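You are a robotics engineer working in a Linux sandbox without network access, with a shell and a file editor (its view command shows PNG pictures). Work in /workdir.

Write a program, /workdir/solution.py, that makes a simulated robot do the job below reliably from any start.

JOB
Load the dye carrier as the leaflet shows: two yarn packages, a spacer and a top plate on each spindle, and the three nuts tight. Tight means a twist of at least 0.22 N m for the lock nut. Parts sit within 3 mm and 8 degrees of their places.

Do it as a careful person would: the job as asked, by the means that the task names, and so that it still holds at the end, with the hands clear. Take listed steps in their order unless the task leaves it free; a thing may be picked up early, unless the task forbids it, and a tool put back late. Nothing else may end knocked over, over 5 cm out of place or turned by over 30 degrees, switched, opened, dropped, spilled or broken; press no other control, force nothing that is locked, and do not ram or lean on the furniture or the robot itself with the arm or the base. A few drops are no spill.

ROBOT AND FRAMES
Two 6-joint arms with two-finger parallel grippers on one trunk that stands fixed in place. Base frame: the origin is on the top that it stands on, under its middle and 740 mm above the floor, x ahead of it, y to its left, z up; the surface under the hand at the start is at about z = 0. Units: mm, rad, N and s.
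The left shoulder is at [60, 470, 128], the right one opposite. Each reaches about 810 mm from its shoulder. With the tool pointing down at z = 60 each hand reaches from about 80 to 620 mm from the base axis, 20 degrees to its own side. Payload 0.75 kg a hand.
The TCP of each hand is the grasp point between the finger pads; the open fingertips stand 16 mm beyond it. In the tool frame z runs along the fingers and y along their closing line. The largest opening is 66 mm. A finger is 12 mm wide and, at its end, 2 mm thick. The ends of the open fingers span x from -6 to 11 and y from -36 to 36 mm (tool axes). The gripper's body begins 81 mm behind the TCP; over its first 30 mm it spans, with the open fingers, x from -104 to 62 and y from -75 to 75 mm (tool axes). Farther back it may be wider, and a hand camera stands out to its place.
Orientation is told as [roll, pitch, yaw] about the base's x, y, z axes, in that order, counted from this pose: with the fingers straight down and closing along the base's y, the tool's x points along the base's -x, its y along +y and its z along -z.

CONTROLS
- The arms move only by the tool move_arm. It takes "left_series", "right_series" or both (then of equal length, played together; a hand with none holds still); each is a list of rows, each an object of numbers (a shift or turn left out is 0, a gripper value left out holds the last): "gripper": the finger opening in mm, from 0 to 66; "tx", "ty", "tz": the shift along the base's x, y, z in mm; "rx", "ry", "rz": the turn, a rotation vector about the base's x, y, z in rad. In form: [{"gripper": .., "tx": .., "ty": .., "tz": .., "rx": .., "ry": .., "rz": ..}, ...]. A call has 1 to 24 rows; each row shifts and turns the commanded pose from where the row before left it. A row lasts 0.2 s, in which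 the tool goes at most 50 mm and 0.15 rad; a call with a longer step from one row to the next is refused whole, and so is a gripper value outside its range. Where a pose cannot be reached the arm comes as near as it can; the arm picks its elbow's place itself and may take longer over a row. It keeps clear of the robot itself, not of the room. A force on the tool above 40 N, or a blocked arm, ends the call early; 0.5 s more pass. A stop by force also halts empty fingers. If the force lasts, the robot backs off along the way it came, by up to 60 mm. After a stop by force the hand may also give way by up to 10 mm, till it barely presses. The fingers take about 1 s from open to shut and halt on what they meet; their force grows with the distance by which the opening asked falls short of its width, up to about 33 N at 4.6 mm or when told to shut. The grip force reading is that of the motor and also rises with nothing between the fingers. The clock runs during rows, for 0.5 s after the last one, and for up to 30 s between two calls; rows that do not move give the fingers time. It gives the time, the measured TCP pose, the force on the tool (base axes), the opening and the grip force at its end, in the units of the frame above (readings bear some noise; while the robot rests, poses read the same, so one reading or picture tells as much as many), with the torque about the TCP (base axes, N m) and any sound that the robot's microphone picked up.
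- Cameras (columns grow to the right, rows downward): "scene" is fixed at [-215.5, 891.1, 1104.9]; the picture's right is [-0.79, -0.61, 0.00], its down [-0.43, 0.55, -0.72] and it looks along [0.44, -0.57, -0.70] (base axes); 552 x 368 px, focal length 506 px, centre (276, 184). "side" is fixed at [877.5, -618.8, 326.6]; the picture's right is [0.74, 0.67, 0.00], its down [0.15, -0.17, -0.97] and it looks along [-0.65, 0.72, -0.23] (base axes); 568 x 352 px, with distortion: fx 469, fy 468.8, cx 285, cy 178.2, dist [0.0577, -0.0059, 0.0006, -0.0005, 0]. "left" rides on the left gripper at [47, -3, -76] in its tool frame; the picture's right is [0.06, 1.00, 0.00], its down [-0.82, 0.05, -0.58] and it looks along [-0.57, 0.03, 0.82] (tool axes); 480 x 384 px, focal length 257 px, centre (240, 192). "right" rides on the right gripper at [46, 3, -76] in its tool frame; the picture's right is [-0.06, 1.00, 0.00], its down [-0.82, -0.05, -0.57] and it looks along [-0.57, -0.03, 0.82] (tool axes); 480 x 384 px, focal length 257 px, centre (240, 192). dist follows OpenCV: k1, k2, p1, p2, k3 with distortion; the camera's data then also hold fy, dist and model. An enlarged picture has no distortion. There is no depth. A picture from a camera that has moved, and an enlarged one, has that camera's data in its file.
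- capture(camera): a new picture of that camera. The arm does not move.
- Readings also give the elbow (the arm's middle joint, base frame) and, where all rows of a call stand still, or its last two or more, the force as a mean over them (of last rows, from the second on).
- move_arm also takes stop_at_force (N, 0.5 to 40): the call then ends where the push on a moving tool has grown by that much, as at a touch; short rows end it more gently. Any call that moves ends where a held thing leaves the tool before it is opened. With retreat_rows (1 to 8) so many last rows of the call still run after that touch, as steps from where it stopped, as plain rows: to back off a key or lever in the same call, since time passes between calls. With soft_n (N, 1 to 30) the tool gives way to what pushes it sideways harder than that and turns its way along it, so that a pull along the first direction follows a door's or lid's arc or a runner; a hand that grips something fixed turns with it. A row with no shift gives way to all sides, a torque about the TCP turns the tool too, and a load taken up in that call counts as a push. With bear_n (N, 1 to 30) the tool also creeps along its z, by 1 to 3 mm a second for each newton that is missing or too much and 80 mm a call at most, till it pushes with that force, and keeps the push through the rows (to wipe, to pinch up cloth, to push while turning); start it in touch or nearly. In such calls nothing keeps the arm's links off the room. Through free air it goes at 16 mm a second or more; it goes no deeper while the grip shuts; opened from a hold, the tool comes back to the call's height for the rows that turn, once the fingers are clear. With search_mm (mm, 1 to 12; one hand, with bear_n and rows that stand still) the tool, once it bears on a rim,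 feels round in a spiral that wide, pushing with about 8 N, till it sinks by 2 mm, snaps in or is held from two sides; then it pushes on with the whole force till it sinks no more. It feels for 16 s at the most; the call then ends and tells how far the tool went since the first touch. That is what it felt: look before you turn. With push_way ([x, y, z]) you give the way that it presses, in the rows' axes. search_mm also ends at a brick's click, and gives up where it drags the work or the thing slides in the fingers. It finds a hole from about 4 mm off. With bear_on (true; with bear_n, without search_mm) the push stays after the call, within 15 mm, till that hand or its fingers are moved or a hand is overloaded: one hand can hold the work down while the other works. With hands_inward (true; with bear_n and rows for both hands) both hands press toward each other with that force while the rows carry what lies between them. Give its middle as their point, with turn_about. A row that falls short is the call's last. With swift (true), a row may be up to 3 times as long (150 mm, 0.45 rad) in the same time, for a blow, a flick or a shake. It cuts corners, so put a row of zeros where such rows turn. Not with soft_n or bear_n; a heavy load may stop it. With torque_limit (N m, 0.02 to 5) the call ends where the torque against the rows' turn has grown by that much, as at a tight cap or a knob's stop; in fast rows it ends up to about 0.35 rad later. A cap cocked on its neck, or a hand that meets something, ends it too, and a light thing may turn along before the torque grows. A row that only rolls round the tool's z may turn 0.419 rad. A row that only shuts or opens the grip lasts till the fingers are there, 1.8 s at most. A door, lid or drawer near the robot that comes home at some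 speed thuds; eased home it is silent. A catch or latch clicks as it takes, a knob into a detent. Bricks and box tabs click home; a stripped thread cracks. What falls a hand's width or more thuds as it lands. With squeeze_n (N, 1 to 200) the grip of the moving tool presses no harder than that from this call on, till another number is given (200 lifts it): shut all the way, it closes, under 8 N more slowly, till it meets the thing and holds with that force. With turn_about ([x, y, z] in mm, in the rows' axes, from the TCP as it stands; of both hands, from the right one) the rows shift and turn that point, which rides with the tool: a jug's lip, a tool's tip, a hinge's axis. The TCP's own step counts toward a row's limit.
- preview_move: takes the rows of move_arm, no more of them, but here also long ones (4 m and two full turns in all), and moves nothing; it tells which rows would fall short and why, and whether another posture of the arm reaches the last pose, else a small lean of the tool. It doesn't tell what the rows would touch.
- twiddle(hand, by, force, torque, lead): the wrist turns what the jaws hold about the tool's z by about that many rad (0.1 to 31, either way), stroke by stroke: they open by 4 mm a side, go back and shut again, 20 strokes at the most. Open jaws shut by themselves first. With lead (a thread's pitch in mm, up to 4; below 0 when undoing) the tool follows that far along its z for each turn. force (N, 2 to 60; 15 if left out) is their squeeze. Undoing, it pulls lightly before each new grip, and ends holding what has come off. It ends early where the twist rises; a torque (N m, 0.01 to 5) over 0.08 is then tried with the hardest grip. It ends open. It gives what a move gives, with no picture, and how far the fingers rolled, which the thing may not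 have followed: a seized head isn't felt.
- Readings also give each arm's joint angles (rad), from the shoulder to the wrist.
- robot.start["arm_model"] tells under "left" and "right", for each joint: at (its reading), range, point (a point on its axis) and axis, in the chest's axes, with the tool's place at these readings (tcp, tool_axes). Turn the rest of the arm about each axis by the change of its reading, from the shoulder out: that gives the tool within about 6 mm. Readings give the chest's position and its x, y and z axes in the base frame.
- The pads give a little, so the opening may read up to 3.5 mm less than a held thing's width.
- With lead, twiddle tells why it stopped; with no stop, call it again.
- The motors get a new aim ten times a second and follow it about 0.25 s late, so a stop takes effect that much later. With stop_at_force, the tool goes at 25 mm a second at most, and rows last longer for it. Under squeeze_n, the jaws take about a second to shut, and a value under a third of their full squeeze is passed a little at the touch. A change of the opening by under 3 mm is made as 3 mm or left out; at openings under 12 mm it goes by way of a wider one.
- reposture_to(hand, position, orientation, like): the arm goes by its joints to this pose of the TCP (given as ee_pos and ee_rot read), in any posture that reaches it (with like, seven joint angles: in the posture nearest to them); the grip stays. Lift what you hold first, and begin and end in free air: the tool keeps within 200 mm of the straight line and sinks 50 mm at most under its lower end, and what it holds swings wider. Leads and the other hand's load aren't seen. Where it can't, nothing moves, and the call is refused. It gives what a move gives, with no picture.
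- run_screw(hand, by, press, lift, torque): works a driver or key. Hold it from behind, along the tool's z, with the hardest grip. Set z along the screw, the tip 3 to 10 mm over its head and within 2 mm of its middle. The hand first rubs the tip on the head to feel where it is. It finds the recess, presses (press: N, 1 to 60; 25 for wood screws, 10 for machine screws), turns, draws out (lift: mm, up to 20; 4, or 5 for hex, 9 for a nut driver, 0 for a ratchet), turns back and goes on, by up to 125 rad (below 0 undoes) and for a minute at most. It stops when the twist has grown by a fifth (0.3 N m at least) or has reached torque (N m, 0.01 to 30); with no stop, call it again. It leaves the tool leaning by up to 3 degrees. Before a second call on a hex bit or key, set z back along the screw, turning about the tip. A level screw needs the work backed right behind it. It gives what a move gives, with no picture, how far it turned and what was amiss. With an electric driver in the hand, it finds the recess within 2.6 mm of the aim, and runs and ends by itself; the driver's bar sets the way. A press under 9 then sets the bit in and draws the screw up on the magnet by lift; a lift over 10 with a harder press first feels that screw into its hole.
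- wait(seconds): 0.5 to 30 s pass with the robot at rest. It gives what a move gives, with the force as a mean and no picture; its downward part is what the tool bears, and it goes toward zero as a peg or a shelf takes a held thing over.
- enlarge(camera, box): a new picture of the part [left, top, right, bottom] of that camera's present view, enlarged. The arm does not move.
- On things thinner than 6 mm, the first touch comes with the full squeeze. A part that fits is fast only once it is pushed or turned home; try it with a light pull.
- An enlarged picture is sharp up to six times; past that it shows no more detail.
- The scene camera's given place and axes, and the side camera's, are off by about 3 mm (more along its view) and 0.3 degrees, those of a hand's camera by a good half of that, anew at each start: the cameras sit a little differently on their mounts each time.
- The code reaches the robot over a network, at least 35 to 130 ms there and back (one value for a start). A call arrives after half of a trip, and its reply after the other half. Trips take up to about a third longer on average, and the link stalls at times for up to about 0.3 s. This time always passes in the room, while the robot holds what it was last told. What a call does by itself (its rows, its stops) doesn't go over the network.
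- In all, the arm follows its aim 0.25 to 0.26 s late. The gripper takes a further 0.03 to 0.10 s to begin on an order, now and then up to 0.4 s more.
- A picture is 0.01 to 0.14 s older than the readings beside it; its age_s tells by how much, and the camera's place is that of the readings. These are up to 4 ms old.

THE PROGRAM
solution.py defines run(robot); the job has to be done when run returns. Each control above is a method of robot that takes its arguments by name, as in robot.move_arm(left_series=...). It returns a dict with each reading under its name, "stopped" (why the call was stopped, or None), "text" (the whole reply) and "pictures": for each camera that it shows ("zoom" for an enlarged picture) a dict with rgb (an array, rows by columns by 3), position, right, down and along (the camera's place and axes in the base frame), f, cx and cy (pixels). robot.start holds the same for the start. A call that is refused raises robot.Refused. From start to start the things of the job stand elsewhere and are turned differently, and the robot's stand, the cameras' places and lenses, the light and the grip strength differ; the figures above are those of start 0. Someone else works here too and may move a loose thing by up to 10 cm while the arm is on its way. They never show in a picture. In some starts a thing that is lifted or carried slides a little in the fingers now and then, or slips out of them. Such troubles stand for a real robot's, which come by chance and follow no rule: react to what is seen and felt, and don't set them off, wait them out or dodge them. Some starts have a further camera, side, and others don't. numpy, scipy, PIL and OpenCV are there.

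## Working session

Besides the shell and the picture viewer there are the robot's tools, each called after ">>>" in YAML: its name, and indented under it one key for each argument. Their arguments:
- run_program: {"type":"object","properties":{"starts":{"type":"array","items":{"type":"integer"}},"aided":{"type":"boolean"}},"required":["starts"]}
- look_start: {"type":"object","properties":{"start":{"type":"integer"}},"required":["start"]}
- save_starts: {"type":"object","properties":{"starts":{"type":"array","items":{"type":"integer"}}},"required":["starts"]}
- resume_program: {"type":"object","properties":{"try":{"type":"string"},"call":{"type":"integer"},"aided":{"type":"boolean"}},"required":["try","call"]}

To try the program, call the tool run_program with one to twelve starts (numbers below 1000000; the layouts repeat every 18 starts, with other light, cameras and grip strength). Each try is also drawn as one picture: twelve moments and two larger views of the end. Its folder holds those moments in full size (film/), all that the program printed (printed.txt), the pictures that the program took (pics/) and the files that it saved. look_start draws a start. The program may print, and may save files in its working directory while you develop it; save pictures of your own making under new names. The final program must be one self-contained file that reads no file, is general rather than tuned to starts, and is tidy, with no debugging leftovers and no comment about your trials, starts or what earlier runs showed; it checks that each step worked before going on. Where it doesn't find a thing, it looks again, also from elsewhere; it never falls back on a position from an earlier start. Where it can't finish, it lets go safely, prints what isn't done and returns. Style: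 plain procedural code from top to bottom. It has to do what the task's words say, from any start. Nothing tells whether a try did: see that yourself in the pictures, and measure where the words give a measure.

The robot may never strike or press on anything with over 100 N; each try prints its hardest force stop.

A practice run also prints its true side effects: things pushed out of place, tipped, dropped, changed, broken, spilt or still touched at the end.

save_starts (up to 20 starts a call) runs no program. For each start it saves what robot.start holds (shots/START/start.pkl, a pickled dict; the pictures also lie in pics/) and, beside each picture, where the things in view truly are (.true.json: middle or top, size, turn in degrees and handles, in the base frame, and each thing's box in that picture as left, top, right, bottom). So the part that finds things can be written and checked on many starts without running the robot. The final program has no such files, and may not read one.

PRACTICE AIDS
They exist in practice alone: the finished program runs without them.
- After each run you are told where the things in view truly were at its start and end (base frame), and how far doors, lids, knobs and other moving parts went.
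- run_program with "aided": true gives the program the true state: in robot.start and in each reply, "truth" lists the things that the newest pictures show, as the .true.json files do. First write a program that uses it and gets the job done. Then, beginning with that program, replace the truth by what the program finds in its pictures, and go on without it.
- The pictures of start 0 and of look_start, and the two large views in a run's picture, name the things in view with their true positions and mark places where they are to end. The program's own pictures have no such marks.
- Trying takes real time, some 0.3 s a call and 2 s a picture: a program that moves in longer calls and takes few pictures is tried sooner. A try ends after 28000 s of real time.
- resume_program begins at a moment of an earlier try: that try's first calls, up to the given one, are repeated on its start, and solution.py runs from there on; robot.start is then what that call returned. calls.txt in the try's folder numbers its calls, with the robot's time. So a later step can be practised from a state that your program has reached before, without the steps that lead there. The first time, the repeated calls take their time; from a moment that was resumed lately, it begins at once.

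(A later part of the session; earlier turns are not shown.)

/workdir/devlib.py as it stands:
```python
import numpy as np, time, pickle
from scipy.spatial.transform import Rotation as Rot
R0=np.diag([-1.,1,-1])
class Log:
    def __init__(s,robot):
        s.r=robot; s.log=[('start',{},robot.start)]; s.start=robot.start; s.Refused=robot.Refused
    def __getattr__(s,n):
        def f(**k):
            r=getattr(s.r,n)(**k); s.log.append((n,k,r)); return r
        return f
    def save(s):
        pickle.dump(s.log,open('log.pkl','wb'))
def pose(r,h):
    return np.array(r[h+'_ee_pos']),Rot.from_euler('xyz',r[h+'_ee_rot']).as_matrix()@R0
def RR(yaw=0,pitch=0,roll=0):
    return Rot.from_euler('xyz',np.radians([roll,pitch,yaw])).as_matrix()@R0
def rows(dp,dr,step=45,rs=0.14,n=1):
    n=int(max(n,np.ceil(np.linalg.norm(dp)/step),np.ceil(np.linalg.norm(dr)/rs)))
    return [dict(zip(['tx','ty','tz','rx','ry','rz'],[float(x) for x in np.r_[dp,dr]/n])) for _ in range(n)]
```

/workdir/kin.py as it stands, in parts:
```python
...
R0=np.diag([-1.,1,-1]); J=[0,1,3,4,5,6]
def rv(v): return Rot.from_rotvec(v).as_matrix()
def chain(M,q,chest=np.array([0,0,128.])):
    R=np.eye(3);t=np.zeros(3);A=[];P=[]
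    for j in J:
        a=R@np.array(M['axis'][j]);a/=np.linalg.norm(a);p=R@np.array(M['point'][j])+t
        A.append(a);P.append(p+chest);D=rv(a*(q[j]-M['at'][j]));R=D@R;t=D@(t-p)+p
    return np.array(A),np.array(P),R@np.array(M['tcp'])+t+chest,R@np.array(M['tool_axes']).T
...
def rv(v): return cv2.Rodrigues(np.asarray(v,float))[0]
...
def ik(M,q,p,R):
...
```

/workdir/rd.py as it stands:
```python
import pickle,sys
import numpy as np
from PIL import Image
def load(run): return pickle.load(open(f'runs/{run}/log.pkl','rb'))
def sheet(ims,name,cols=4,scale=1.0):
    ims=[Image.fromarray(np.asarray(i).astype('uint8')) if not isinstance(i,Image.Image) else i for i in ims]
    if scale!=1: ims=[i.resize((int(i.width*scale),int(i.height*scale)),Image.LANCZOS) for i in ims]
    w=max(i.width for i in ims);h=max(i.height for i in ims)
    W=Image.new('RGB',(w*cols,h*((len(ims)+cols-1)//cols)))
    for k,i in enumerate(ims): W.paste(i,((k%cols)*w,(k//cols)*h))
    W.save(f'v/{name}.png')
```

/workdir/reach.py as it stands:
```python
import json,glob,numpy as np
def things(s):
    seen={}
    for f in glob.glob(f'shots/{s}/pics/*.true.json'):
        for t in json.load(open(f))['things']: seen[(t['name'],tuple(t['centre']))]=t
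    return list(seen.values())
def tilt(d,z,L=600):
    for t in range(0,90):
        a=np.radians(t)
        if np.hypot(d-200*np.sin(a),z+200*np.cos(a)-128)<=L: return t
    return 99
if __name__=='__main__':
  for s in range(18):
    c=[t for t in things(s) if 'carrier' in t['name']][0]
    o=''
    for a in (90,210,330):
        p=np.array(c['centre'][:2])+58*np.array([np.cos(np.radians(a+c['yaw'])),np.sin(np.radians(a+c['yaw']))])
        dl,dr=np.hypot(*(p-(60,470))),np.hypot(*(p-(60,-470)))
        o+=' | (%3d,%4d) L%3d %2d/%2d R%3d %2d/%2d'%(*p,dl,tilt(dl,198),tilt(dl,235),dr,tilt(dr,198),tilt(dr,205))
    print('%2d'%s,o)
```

```bash
cd /workdir; python3 - <<'E'
from rd import *
from kin import *
from devlib import pose
np.set_printoptions(suppress=True,linewidth=200,precision=1,sign=' ')
L=load('005_start6');AM=L[0][2]['arm_model']
h='right'
p,R=pose(L[0][2],h);R=R0.copy();q0=np.array(L[0][2][h+'_joint angles'])
for n,k,r in L[1:]:
    for w in k.get(h+'_series',[]):
        p=p+[w.get(a,0) for a in ('tx','ty','tz')];R=rv([w.get(a,0) for a in ('rx','ry','rz')])@R
    q=np.array(r[h+'_joint angles']);qc=ik(AM[h],q,p,R)
    print(len(k.get(h+'_series',[])),'cmd',(qc[J]*1000).astype(int),'q',(q[J]*1000).astype(int),'lag',((q-qc)[J]*1000).astype(int),r[h+'_ee_pos'],chain(AM[h],q)[2]-r[h+'_ee_pos'])
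E
ls runs/004_start6/pics | wc -l; ls runs/003_start6/pics | wc -l; ls runs/002_start6/pics | wc -l
```

```text
9 cmd [ 739  -50 2000    4 1179  736] q [ 740  -38 1986    7 1204  738] lag [  0  12 -14   2  24   1] [298.9, -249.9, 119.6] [ 0.2 -0.1  0.3]
1 cmd [ 746  -41 1991   16 1191  745] q [ 742  -38 1988   17 1208  738] lag [-4  3 -3  0 16 -7] [296.4, -248.8, 119.6] [-0.  -0.3 -0.2]
1 cmd [ 753  -32 1982   28 1203  753] q [ 749  -38 1986   26 1218  752] lag [-4 -5  3 -2 14 -1] [292.3, -247.3, 119.9] [ 0.4  0.2  0.1]
1 cmd [ 760  -23 1973   40 1215  761] q [ 756  -38 1977   38 1236  757] lag [ -4 -14   3  -2  20  -4] [289.2, -244.6, 122.8] [-0.3  0.2 -0.2]
1 cmd [ 767  -14 1964   52 1227  769] q [ 764  -37 1972   51 1243  770] lag [ -3 -22   7  -1  15   0] [285.5, -241.0, 123.3] [ 0.   0.4  0.5]
1 cmd [ 774   -5 1955   64 1239  777] q [ 771  -24 1960   61 1257  775] lag [ -3 -18   4  -3  17  -2] [282.8, -237.0, 123.0] [ 0.4 -0.1  0.1]
1 cmd [ 767  -14 1964   52 1227  769] q [ 768  -24 1960   56 1251  771] lag [ 0 -9 -4  3 23  1] [285.4, -237.9, 122.9] [ 0.   0.3  0.1]
1 cmd [ 760  -23 1973   40 1215  761] q [ 763  -24 1960   42 1243  763] lag [  2   0 -13   1  27   1] [289.3, -239.9, 122.4] [ 0.2  0.3  0.4]
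1 cmd [ 753  -32 1982   28 1203  753] q [ 752  -24 1972   38 1229  754] lag [ -1   8 -10   9  25   0] [292.1, -242.9, 119.5] [-0.2 -0.4 -0.1]
1 cmd [ 746  -41 1991   16 1191  745] q [ 745  -33 1983   26 1213  740] lag [-1  8 -8  9 21 -5] [295.3, -246.8, 119.4] [-0.4  0.  -0.2]
1 cmd [ 739  -50 2000    4 1179  736] q [ 738  -42 1988   12 1208  735] lag [ -1   8 -12   7  28  -1] [297.8, -250.2, 120.8] [ 0.1 -0.5 -0.2]
1 cmd [ 732  -59 2009   -7 1167  728] q [ 731  -49 1995    2 1199  724] lag [ -1  10 -14   9  31  -4] [300.5, -253.9, 120.6] [-0.1 -0.1  0.3]
1 cmd [ 725  -68 2018  -18 1155  720] q [ 724  -63 2011  -10 1178  714] lag [-1  5 -7  8 22 -6] [303.0, -257.3, 121.3] [-0.1 -0.5 -0.3]
1 cmd [ 718  -77 2027  -30 1143  712] q [ 719  -70 2016  -23 1171  710] lag [  0   7 -11   7  27  -2] [305.9, -260.7, 121.7] [-0.4 -0.1  0.2]
1 cmd [ 710  -86 2036  -42 1131  704] q [ 709  -79 2023  -33 1162  695] lag [ -1   7 -13   9  30  -9] [308.4, -265.0, 122.3] [ 0.1  0.1  0.6]
1 cmd [ 703  -95 2045  -54 1119  695] q [ 702  -87 2032  -44 1150  686] lag [ -1   8 -13  10  30  -9] [311.1, -268.4, 123.3] [-0.1  0.1 -0.2]
1 cmd [ 710  -86 2036  -42 1131  704] q [ 705  -87 2033  -42 1148  698] lag [-5  0 -3  0 16 -6] [310.1, -267.3, 122.9] [ 0.1  0.1 -0.1]
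1 cmd [ 718  -77 2027  -30 1143  712] q [ 714  -87 2032  -31 1166  709] lag [-4 -9  4  0 22 -3] [305.0, -265.6, 123.5] [-0.4 -0.1 -0.6]
1 cmd [ 725  -68 2018  -18 1155  720] q [ 719  -87 2025  -17 1171  710] lag [ -6 -18   7   1  15 -10] [302.8, -262.3, 124.6] [-0.3  0.3 -0.1]
1 cmd [ 732  -59 2009   -7 1167  728] q [ 728  -79 2012  -10 1189  726] lag [ -4 -19   2  -2  21  -2] [300.2, -258.4, 125.5] [ 0.  -0.   0.3]
1 cmd [ 739  -50 2000    4 1179  736] q [ 731  -70 2005    5 1201  730] lag [ -8 -19   4   0  21  -6] [297.4, -255.3, 125.1] [ 0.1 -0.5 -0.2]
1 cmd [ 746  -41 1991   16 1191  745] q [ 740  -59 1995   16 1213  742] lag [ -6 -17   3   0  21  -3] [294.8, -251.5, 124.4] [-0.1 -0.2 -0.2]
1 cmd [ 753  -32 1982   28 1203  753] q [ 750  -54 1990   26 1222  749] lag [ -3 -21   7  -2  18  -4] [291.3, -248.1, 124.2] [-0.3 -0.1 -0.2]
1 cmd [ 760  -23 1973   40 1215  761] q [ 757  -45 1977   37 1236  763] lag [ -3 -21   3  -3  20   1] [288.7, -244.4, 124.6] [ 0.2  0.2  0.3]
1 cmd [ 767  -14 1964   52 1227  769] q [ 759  -35 1970   54 1248  763] lag [ -8 -20   5   1  20  -6] [285.7, -241.7, 123.4] [ 0.3  0.1  0.4]
1 cmd [ 774   -5 1955   64 1239  777] q [ 770  -30 1965   63 1253  770] lag [ -4 -24   9  -1  13  -7] [282.4, -237.4, 123.0] [ 0.3 -0.1  0.7]
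2 cmd [ 703  -95 2045  -54 1119  695] q [ 703  -87 2032  -47 1152  689] lag [  0   8 -13   7  32  -6] [310.9, -268.3, 123.4] [-0.1 -0.4 -0.3]
2 cmd [ 774   -5 1955   64 1239  777] q [ 770  -28 1963   58 1258  773] lag [ -4 -22   7  -6  18  -4] [283.0, -238.8, 123.2] [ 0.   0.3  0.4]
2 cmd [ 703  -95 2045  -54 1119  695] q [ 705  -89 2035  -51 1150  693] lag [  1   6 -10   3  30  -2] [310.6, -269.1, 122.4] [-0.1 -0.   0.5]
1 cmd [ 739  -50 2000    4 1179  736] q [ 735  -73 2012    3 1194  731] lag [ -4 -22  11  -1  14  -5] [296.5, -255.8, 124.1] [-0.1  0.2 -0.2]
4 cmd [ 739  -50 2000    4 1179  736] q [ 735  -72 2011    9 1194  731] lag [ -4 -21  10   4  14  -5] [296.3, -254.8, 124.2] [-0.4  0.2 -0.3]
10 cmd [ 909  -80 1714   52  891  -75] q [ 906  -87 1714   65  920  -80] lag [-3 -6  0 12 28 -4] [326.6, -114.0, 249.7] [-0.4  0.3  0.5]
1 cmd [ 916  -71 1706   64  903  -66] q [ 909  -79 1705   73  927  -75] lag [-7 -7 -1  8 23 -8] [324.9, -110.4, 250.0] [ 0.1 -0.5 -0.4]
1 cmd [ 923  -62 1697   75  915  -58] q [ 918  -72 1696   80  934  -63] lag [-5 -9 -1  4 18 -4] [321.7, -106.7, 248.7] [-0.1 -0.1  0.8]
1 cmd [ 930  -53 1688   87  927  -49] q [ 923  -61 1689   96  948  -61] lag [ -7  -7   0   8  20 -11] [317.8, -103.3, 246.5] [-0.  -0.3 -0.4]
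1 cmd [ 937  -44 1679   99  939  -41] q [ 932  -49 1674  103  965  -49] lag [-5 -4 -5  3 25 -7] [314.6, -99.4, 245.2] [-0.4 -0.1 -0.1]
1 cmd [ 944  -35 1671  110  950  -33] q [ 939  -45 1672  112  969  -38] lag [-5 -9  0  1 18 -4] [310.2, -96.4, 243.9] [ 0.3 -0.3  0. ]
1 cmd [ 937  -44 1679   99  939  -41] q [ 939  -44 1670  106  969  -38] lag [ 1  0 -9  6 29  3] [311.5, -96.6, 244.0] [ 0.1 -0.3  0.2]
1 cmd [ 930  -53 1688   87  927  -49] q [ 932  -44 1670   94  962  -51] lag [  1   9 -18   6  34  -1] [316.6, -98.8, 244.7] [-0.1 -0.1 -0. ]
1 cmd [ 923  -62 1697   75  915  -58] q [ 923  -44 1677   91  948  -66] lag [  0  18 -20  15  32  -7] [321.1, -100.6, 243.3] [-0.1 -0.2 -0. ]
1 cmd [ 916  -71 1706   64  903  -66] q [ 915  -45 1686   73  935  -72] lag [ -1  26 -20   8  31  -5] [326.5, -104.2, 242.2] [ 0.  -0.2 -1. ]
1 cmd [ 909  -80 1714   52  891  -75] q [ 911  -58 1696   61  920  -80] lag [  1  22 -18   8  28  -4] [329.3, -107.2, 244.2] [-0.2 -0.2  0.3]
1 cmd [ 902  -89 1723   41  879  -83] q [ 899  -65 1703   56  909  -96] lag [ -3  24 -20  14  29 -12] [334.0, -111.8, 245.6] [-0.1  0.4  0.4]
1 cmd [ 894  -98 1732   29  867  -92] q [ 894  -79 1717   45  895 -105] lag [  0  19 -15  15  27 -12] [336.2, -115.4, 247.6] [-0.3 -0.1  0.4]
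1 cmd [ 887 -107 1741   18  856 -100] q [ 887  -84 1723   33  888 -113] lag [  0  23 -18  14  31 -12] [339.5, -118.7, 248.8] [-0.  -0.3 -0.3]
1 cmd [ 880 -116 1750    6  844 -109] q [ 883  -94 1731   14  871 -112] lag [  2  22 -19   7  26  -2] [343.2, -122.1, 251.1] [ 0.   0.1  0.5]
1 cmd [ 873 -125 1758   -4  832 -117] q [ 874 -101 1737    9  867 -126] lag [  0  24 -21  13  34  -8] [346.1, -126.0, 253.2] [-0.  -0.  -0.6]
1 cmd [ 880 -116 1750    6  844 -109] q [ 876 -103 1737   12  869 -122] lag [ -4  13 -13   5  24 -12] [344.8, -125.5, 252.6] [-0.1 -0.1  0.7]
1 cmd [ 887 -107 1741   18  856 -100] q [ 883 -103 1737   23  880 -113] lag [ -4   4  -4   4  23 -12] [340.0, -124.0, 251.6] [-0.2  0.1  0.4]
1 cmd [ 894  -98 1732   29  867  -92] q [ 890 -103 1731   37  887 -101] lag [-4 -4 -1  7 19 -8] [335.9, -120.8, 253.3] [-0.2  0.2  0.5]
1 cmd [ 902  -89 1723   41  879  -83] q [ 899  -98 1726   45  895  -89] lag [-3 -8  2  3 15 -5] [331.7, -117.1, 252.6] [-0.1 -0.1  0.2]
1 cmd [ 909  -80 1714   52  891  -75] q [ 906  -86 1712   54  915  -80] lag [-3 -5 -2  1 23 -4] [328.9, -113.6, 251.2] [-0.5 -0.2 -0.2]
1 cmd [ 916  -71 1706   64  903  -66] q [ 913  -80 1707   65  920  -70] lag [-3 -8  0  0 16 -3] [325.6, -110.6, 249.6] [-0.6  0.4  0.3]
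1 cmd [ 923  -62 1697   75  915  -58] q [ 920  -70 1696   82  935  -65] lag [-3 -7 -1  6 19 -6] [320.7, -106.4, 248.1] [-0.   0.4  0.4]
1 cmd [ 930  -53 1688   87  927  -49] q [ 925  -59 1686   96  951  -59] lag [-5 -5 -2  8 23 -9] [317.4, -103.4, 246.4] [-0.2  0.5 -0.3]
1 cmd [ 937  -44 1679   99  939  -41] q [ 932  -52 1681  103  956  -49] lag [-5 -7  1  3 16 -7] [313.9, -99.6, 244.6] [ 0.3 -0.   0. ]
1 cmd [ 944  -35 1671  110  950  -33] q [ 941  -44 1670  112  972  -37] lag [-3 -8 -1  1 21 -3] [309.8, -96.1, 243.9] [-0.1 -0.1  0.1]
2 cmd [ 873 -125 1758   -4  832 -117] q [ 871  -96 1731   16  871 -129] lag [ -2  29 -27  20  38 -11] [346.8, -124.9, 252.4] [ 0.2 -0.5  0.1]
2 cmd [ 944  -35 1671  110  950  -33] q [ 939  -42 1670  120  969  -44] lag [ -5  -6  -1   9  18 -10] [310.3, -95.2, 243.3] [-0.5 -0.1  0.2]
2 cmd [ 873 -125 1758   -4  832 -117] q [ 871  -99 1735   19  864 -134] lag [ -2  26 -23  23  31 -16] [347.0, -125.2, 252.8] [-0.3  0.1  0.2]
1 cmd [ 909  -80 1714   52  891  -75] q [ 904  -86 1709   54  915  -82] lag [-5 -5 -5  1 23 -6] [329.8, -113.8, 252.0] [-0.3 -0.1  0.2]
4 cmd [ 909  -80 1714   52  891  -75] q [ 904  -84 1707   58  916  -84] lag [-5 -3 -7  5 24 -8] [329.3, -112.8, 252.2] [-0.1 -0.3 -0.1]
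84
12
22
```

```bash
cd /workdir; python3 - <<'E'
import json
from reach import *
for t in things(6)[:8]: print(t)
for s in range(18):
    print(s,[(t['name'][:4],t['centre'],t['tilt']) for t in things(s) if t['tilt']>1])
import numpy as np
for s in range(18):
    T=things(s); P=np.array([t['centre'] for t in T if 'carrier' not in t['name']]);N=[t['name'][:3] for t in T if 'carrier' not in t['name']]
    c=[t for t in T if 'carrier' in t['name']][0]['centre']
    D=np.hypot(*(P[:,None,:2]-P[None,:,:2]).T)+np.eye(len(P))*999
    pk=[i for i,n in enumerate(N) if n in('cot','pol')];hw=[i for i in range(len(N)) if i not in pk]
    print(s,len(P),'min pk %.0f hw %.0f'%(D[pk].min(),D[hw].min()),'to carrier %.0f %.0f'%(np.hypot(*(P[pk,:2]-c[:2]).T).min(),np.hypot(*(P[hw,:2]-c[:2]).T).min()),'pk r %.0f..%.0f'%tuple(np.percentile(np.hypot(*(P[pk,:2]-(60,470)).T),[0,100])),'hw r %.0f..%.0f'%tuple(np.percentile(np.hypot(*(P[hw,:2]-(60,-470)).T),[0,100])),P[pk,:2].min(0),P[pk,:2].max(0),P[hw,:2].min(0),P[hw,:2].max(0))
E
python3 - <<'E'
import sys; sys.path.insert(0,'/workdir')
import os; os.chdir('/workdir')
from rd import *
import pickle
sheet([pickle.load(open(f'shots/{s}/start.pkl','rb'))['pictures']['scene']['rgb'] for s in (5,8,12,14,15,16)],'sc',cols=3)
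E
```

```text
{'name': 'dye carrier', 'centre': [319.0, 83.0, 90.0], 'size': [188.0, 188.0, 180.0], 'yaw': -3.0, 'tilt': 0, 'foot_top_z': [0.0, 180.0], 'box': [87, 0, 281, 141]}
{'name': 'cotton package', 'centre': [401.0, 420.0, 35.0], 'size': [54.0, 54.0, 60.0], 'yaw': -93.0, 'tilt': 0, 'foot_top_z': [5.0, 65.0], 'box': [435, 114, 480, 169]}
{'name': 'spacer', 'centre': [335.0, -80.0, 10.0], 'size': [46.0, 46.0, 10.0], 'yaw': -90.0, 'tilt': 0, 'foot_top_z': [5.0, 15.0], 'box': [56, 50, 97, 90]}
{'name': 'polyester package', 'centre': [281.0, 427.0, 27.0], 'size': [54.0, 54.0, 44.0], 'yaw': -93.0, 'tilt': 0, 'foot_top_z': [5.0, 49.0]}
{'name': 'top plate', 'centre': [417.0, -80.0, 12.0], 'size': [50.0, 50.0, 14.0], 'yaw': -90.0, 'tilt': 0, 'foot_top_z': [5.0, 19.0], 'box': [80, 114, 116, 142]}
{'name': 'cotton package', 'centre': [241.0, 344.0, 35.0], 'size': [54.0, 54.0, 60.0], 'yaw': 142.0, 'tilt': 0, 'foot_top_z': [5.0, 65.0], 'box': [430, 0, 480, 12]}
{'name': 'spacer', 'centre': [335.0, -160.0, 10.0], 'size': [46.0, 46.0, 10.0], 'yaw': -90.0, 'tilt': 0, 'foot_top_z': [5.0, 15.0], 'box': [0, 49, 38, 89]}
{'name': 'polyester package', 'centre': [221.0, 246.0, 29.0], 'size': [54.0, 54.0, 44.0], 'yaw': -99.0, 'tilt': 9, 'foot_top_z': [1.0, 56.0]}
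0 [('cott', [187.0, 334.0, 32.0], 17)]
1 []
2 [('cott', [424.0, 458.0, 36.0], 4), ('cott', [214.0, 355.0, 36.0], 4), ('poly', [230.0, 269.0, 28.0], 4), ('lock', [204.0, -58.0, 10.0], 17), ('lock', [227.0, -145.0, 13.0], 3)]
3 [('cott', [441.0, 402.0, 36.0], 6)]
4 [('poly', [207.0, 399.0, 24.0], 14), ('poly', [164.0, 157.0, 28.0], 6), ('lock', [189.0, -148.0, 13.0], 3)]
5 [('cott', [410.0, 372.0, 36.0], 4), ('poly', [236.0, 387.0, 24.0], 9), ('cott', [237.0, 274.0, 32.0], 14), ('lock', [243.0, -256.0, 10.0], 18)]
6 [('poly', [221.0, 246.0, 29.0], 9), ('poly', [304.0, 236.0, 28.0], 4)]
7 [('poly', [281.0, 121.0, 28.0], 3), ('lock', [321.0, -201.0, 13.0], 3)]
8 [('poly', [215.0, 403.0, 25.0], 16), ('poly', [189.0, 158.0, 28.0], 4)]
9 [('poly', [268.0, 365.0, 28.0], 4), ('poly', [387.0, 380.0, 28.0], 4)]
10 [('cott', [184.0, 351.0, 32.0], 16), ('poly', [247.0, 195.0, 28.0], 4), ('lock', [194.0, -212.0, 10.0], 18)]
11 [('cott', [429.0, 413.0, 36.0], 4), ('cott', [172.0, 322.0, 32.0], 15), ('poly', [430.0, 328.0, 28.0], 4), ('lock', [212.0, -321.0, 10.0], 18)]
12 [('poly', [216.0, 402.0, 24.0], 12), ('poly', [141.0, 180.0, 24.0], 15)]
13 [('cott', [336.0, 404.0, 36.0], 4), ('poly', [231.0, 399.0, 28.0], 5), ('lock', [235.0, -99.0, 13.0], 3)]
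14 [('cott', [488.0, 342.0, 36.0], 3), ('poly', [305.0, 403.0, 23.0], 5), ('cott', [235.0, 301.0, 32.0], 17), ('poly', [383.0, 355.0, 28.0], 4), ('lock', [243.0, -206.0, 10.0], 18)]
15 [('cott', [283.0, 245.0, 35.0], 2), ('lock', [294.0, -191.0, 13.0], 2)]
16 [('poly', [193.0, 147.0, 28.0], 4)]
17 [('poly', [270.0, 405.0, 24.0], 12), ('poly', [282.0, 153.0, 28.0], 4)]
0 15 min pk 83 hw 80 to carrier 188 178 pk r 186..425 hw r 217..495 [187. 219.] [403. 390.] [ 172. -295.] [ 422. -131.]
1 15 min pk 82 hw 78 to carrier 178 177 pk r 195..420 hw r 220..493 [238. 219.] [400. 391.] [ 166. -290.] [ 417. -130.]
2 15 min pk 85 hw 56 to carrier 200 168 pk r 192..401 hw r 325..533 [214. 269.] [424. 458.] [ 204. -243.] [427. -58.]
3 15 min pk 83 hw 80 to carrier 171 181 pk r 224..425 hw r 149..493 [280. 215.] [441. 458.] [ 181. -383.] [ 417. -130.]
4 15 min pk 94 hw 62 to carrier 179 165 pk r 163..389 hw r 207..422 [164. 155.] [386. 399.] [ 189. -340.] [ 367. -148.]
5 15 min pk 82 hw 61 to carrier 198 177 pk r 195..516 hw r 153..500 [236. 179.] [486. 387.] [ 196. -399.] [ 467. -163.]
6 15 min pk 84 hw 56 to carrier 154 164 pk r 221..422 hw r 184..529 [221. 236.] [425. 427.] [ 204. -355.] [417. -80.]
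7 15 min pk 83 hw 70 to carrier 182 158 pk r 254..522 hw r 166..472 [208. 117.] [445. 283.] [ 192. -390.] [ 467. -201.]
8 15 min pk 83 hw 64 to carrier 182 170 pk r 169..430 hw r 199..430 [189. 158.] [385. 403.] [ 141. -337.] [ 377. -164.]
9 15 min pk 83 hw 65 to carrier 197 182 pk r 233..475 hw r 218..500 [268. 193.] [480. 380.] [ 197. -359.] [ 467. -157.]
10 15 min pk 92 hw 77 to carrier 169 175 pk r 172..420 hw r 150..493 [184. 195.] [428. 383.] [ 130. -337.] [ 417. -130.]
11 15 min pk 85 hw 68 to carrier 187 186 pk r 169..396 hw r 213..512 [172. 242.] [430. 413.] [ 192. -321.] [ 438. -123.]
12 15 min pk 91 hw 62 to carrier 187 148 pk r 170..351 hw r 129..422 [141. 170.] [341. 402.] [  94. -346.] [ 367. -159.]
13 15 min pk 94 hw 75 to carrier 159 193 pk r 179..420 hw r 160..493 [127. 217.] [395. 404.] [ 119. -321.] [417. -99.]
14 15 min pk 92 hw 80 to carrier 177 196 pk r 243..447 hw r 163..500 [235. 159.] [488. 403.] [ 219. -433.] [ 467. -180.]
15 15 min pk 76 hw 72 to carrier 183 172 pk r 173..490 hw r 200..516 [213. 167.] [445. 390.] [ 174. -346.] [ 492. -184.]
16 15 min pk 86 hw 65 to carrier 165 174 pk r 171..416 hw r 158..419 [ 90. 147.] [379. 407.] [ 169. -356.] [ 428. -179.]
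17 15 min pk 82 hw 59 to carrier 177 171 pk r 220..464 hw r 210..504 [270. 153.] [429. 405.] [ 217. -341.] [ 471. -177.]
```

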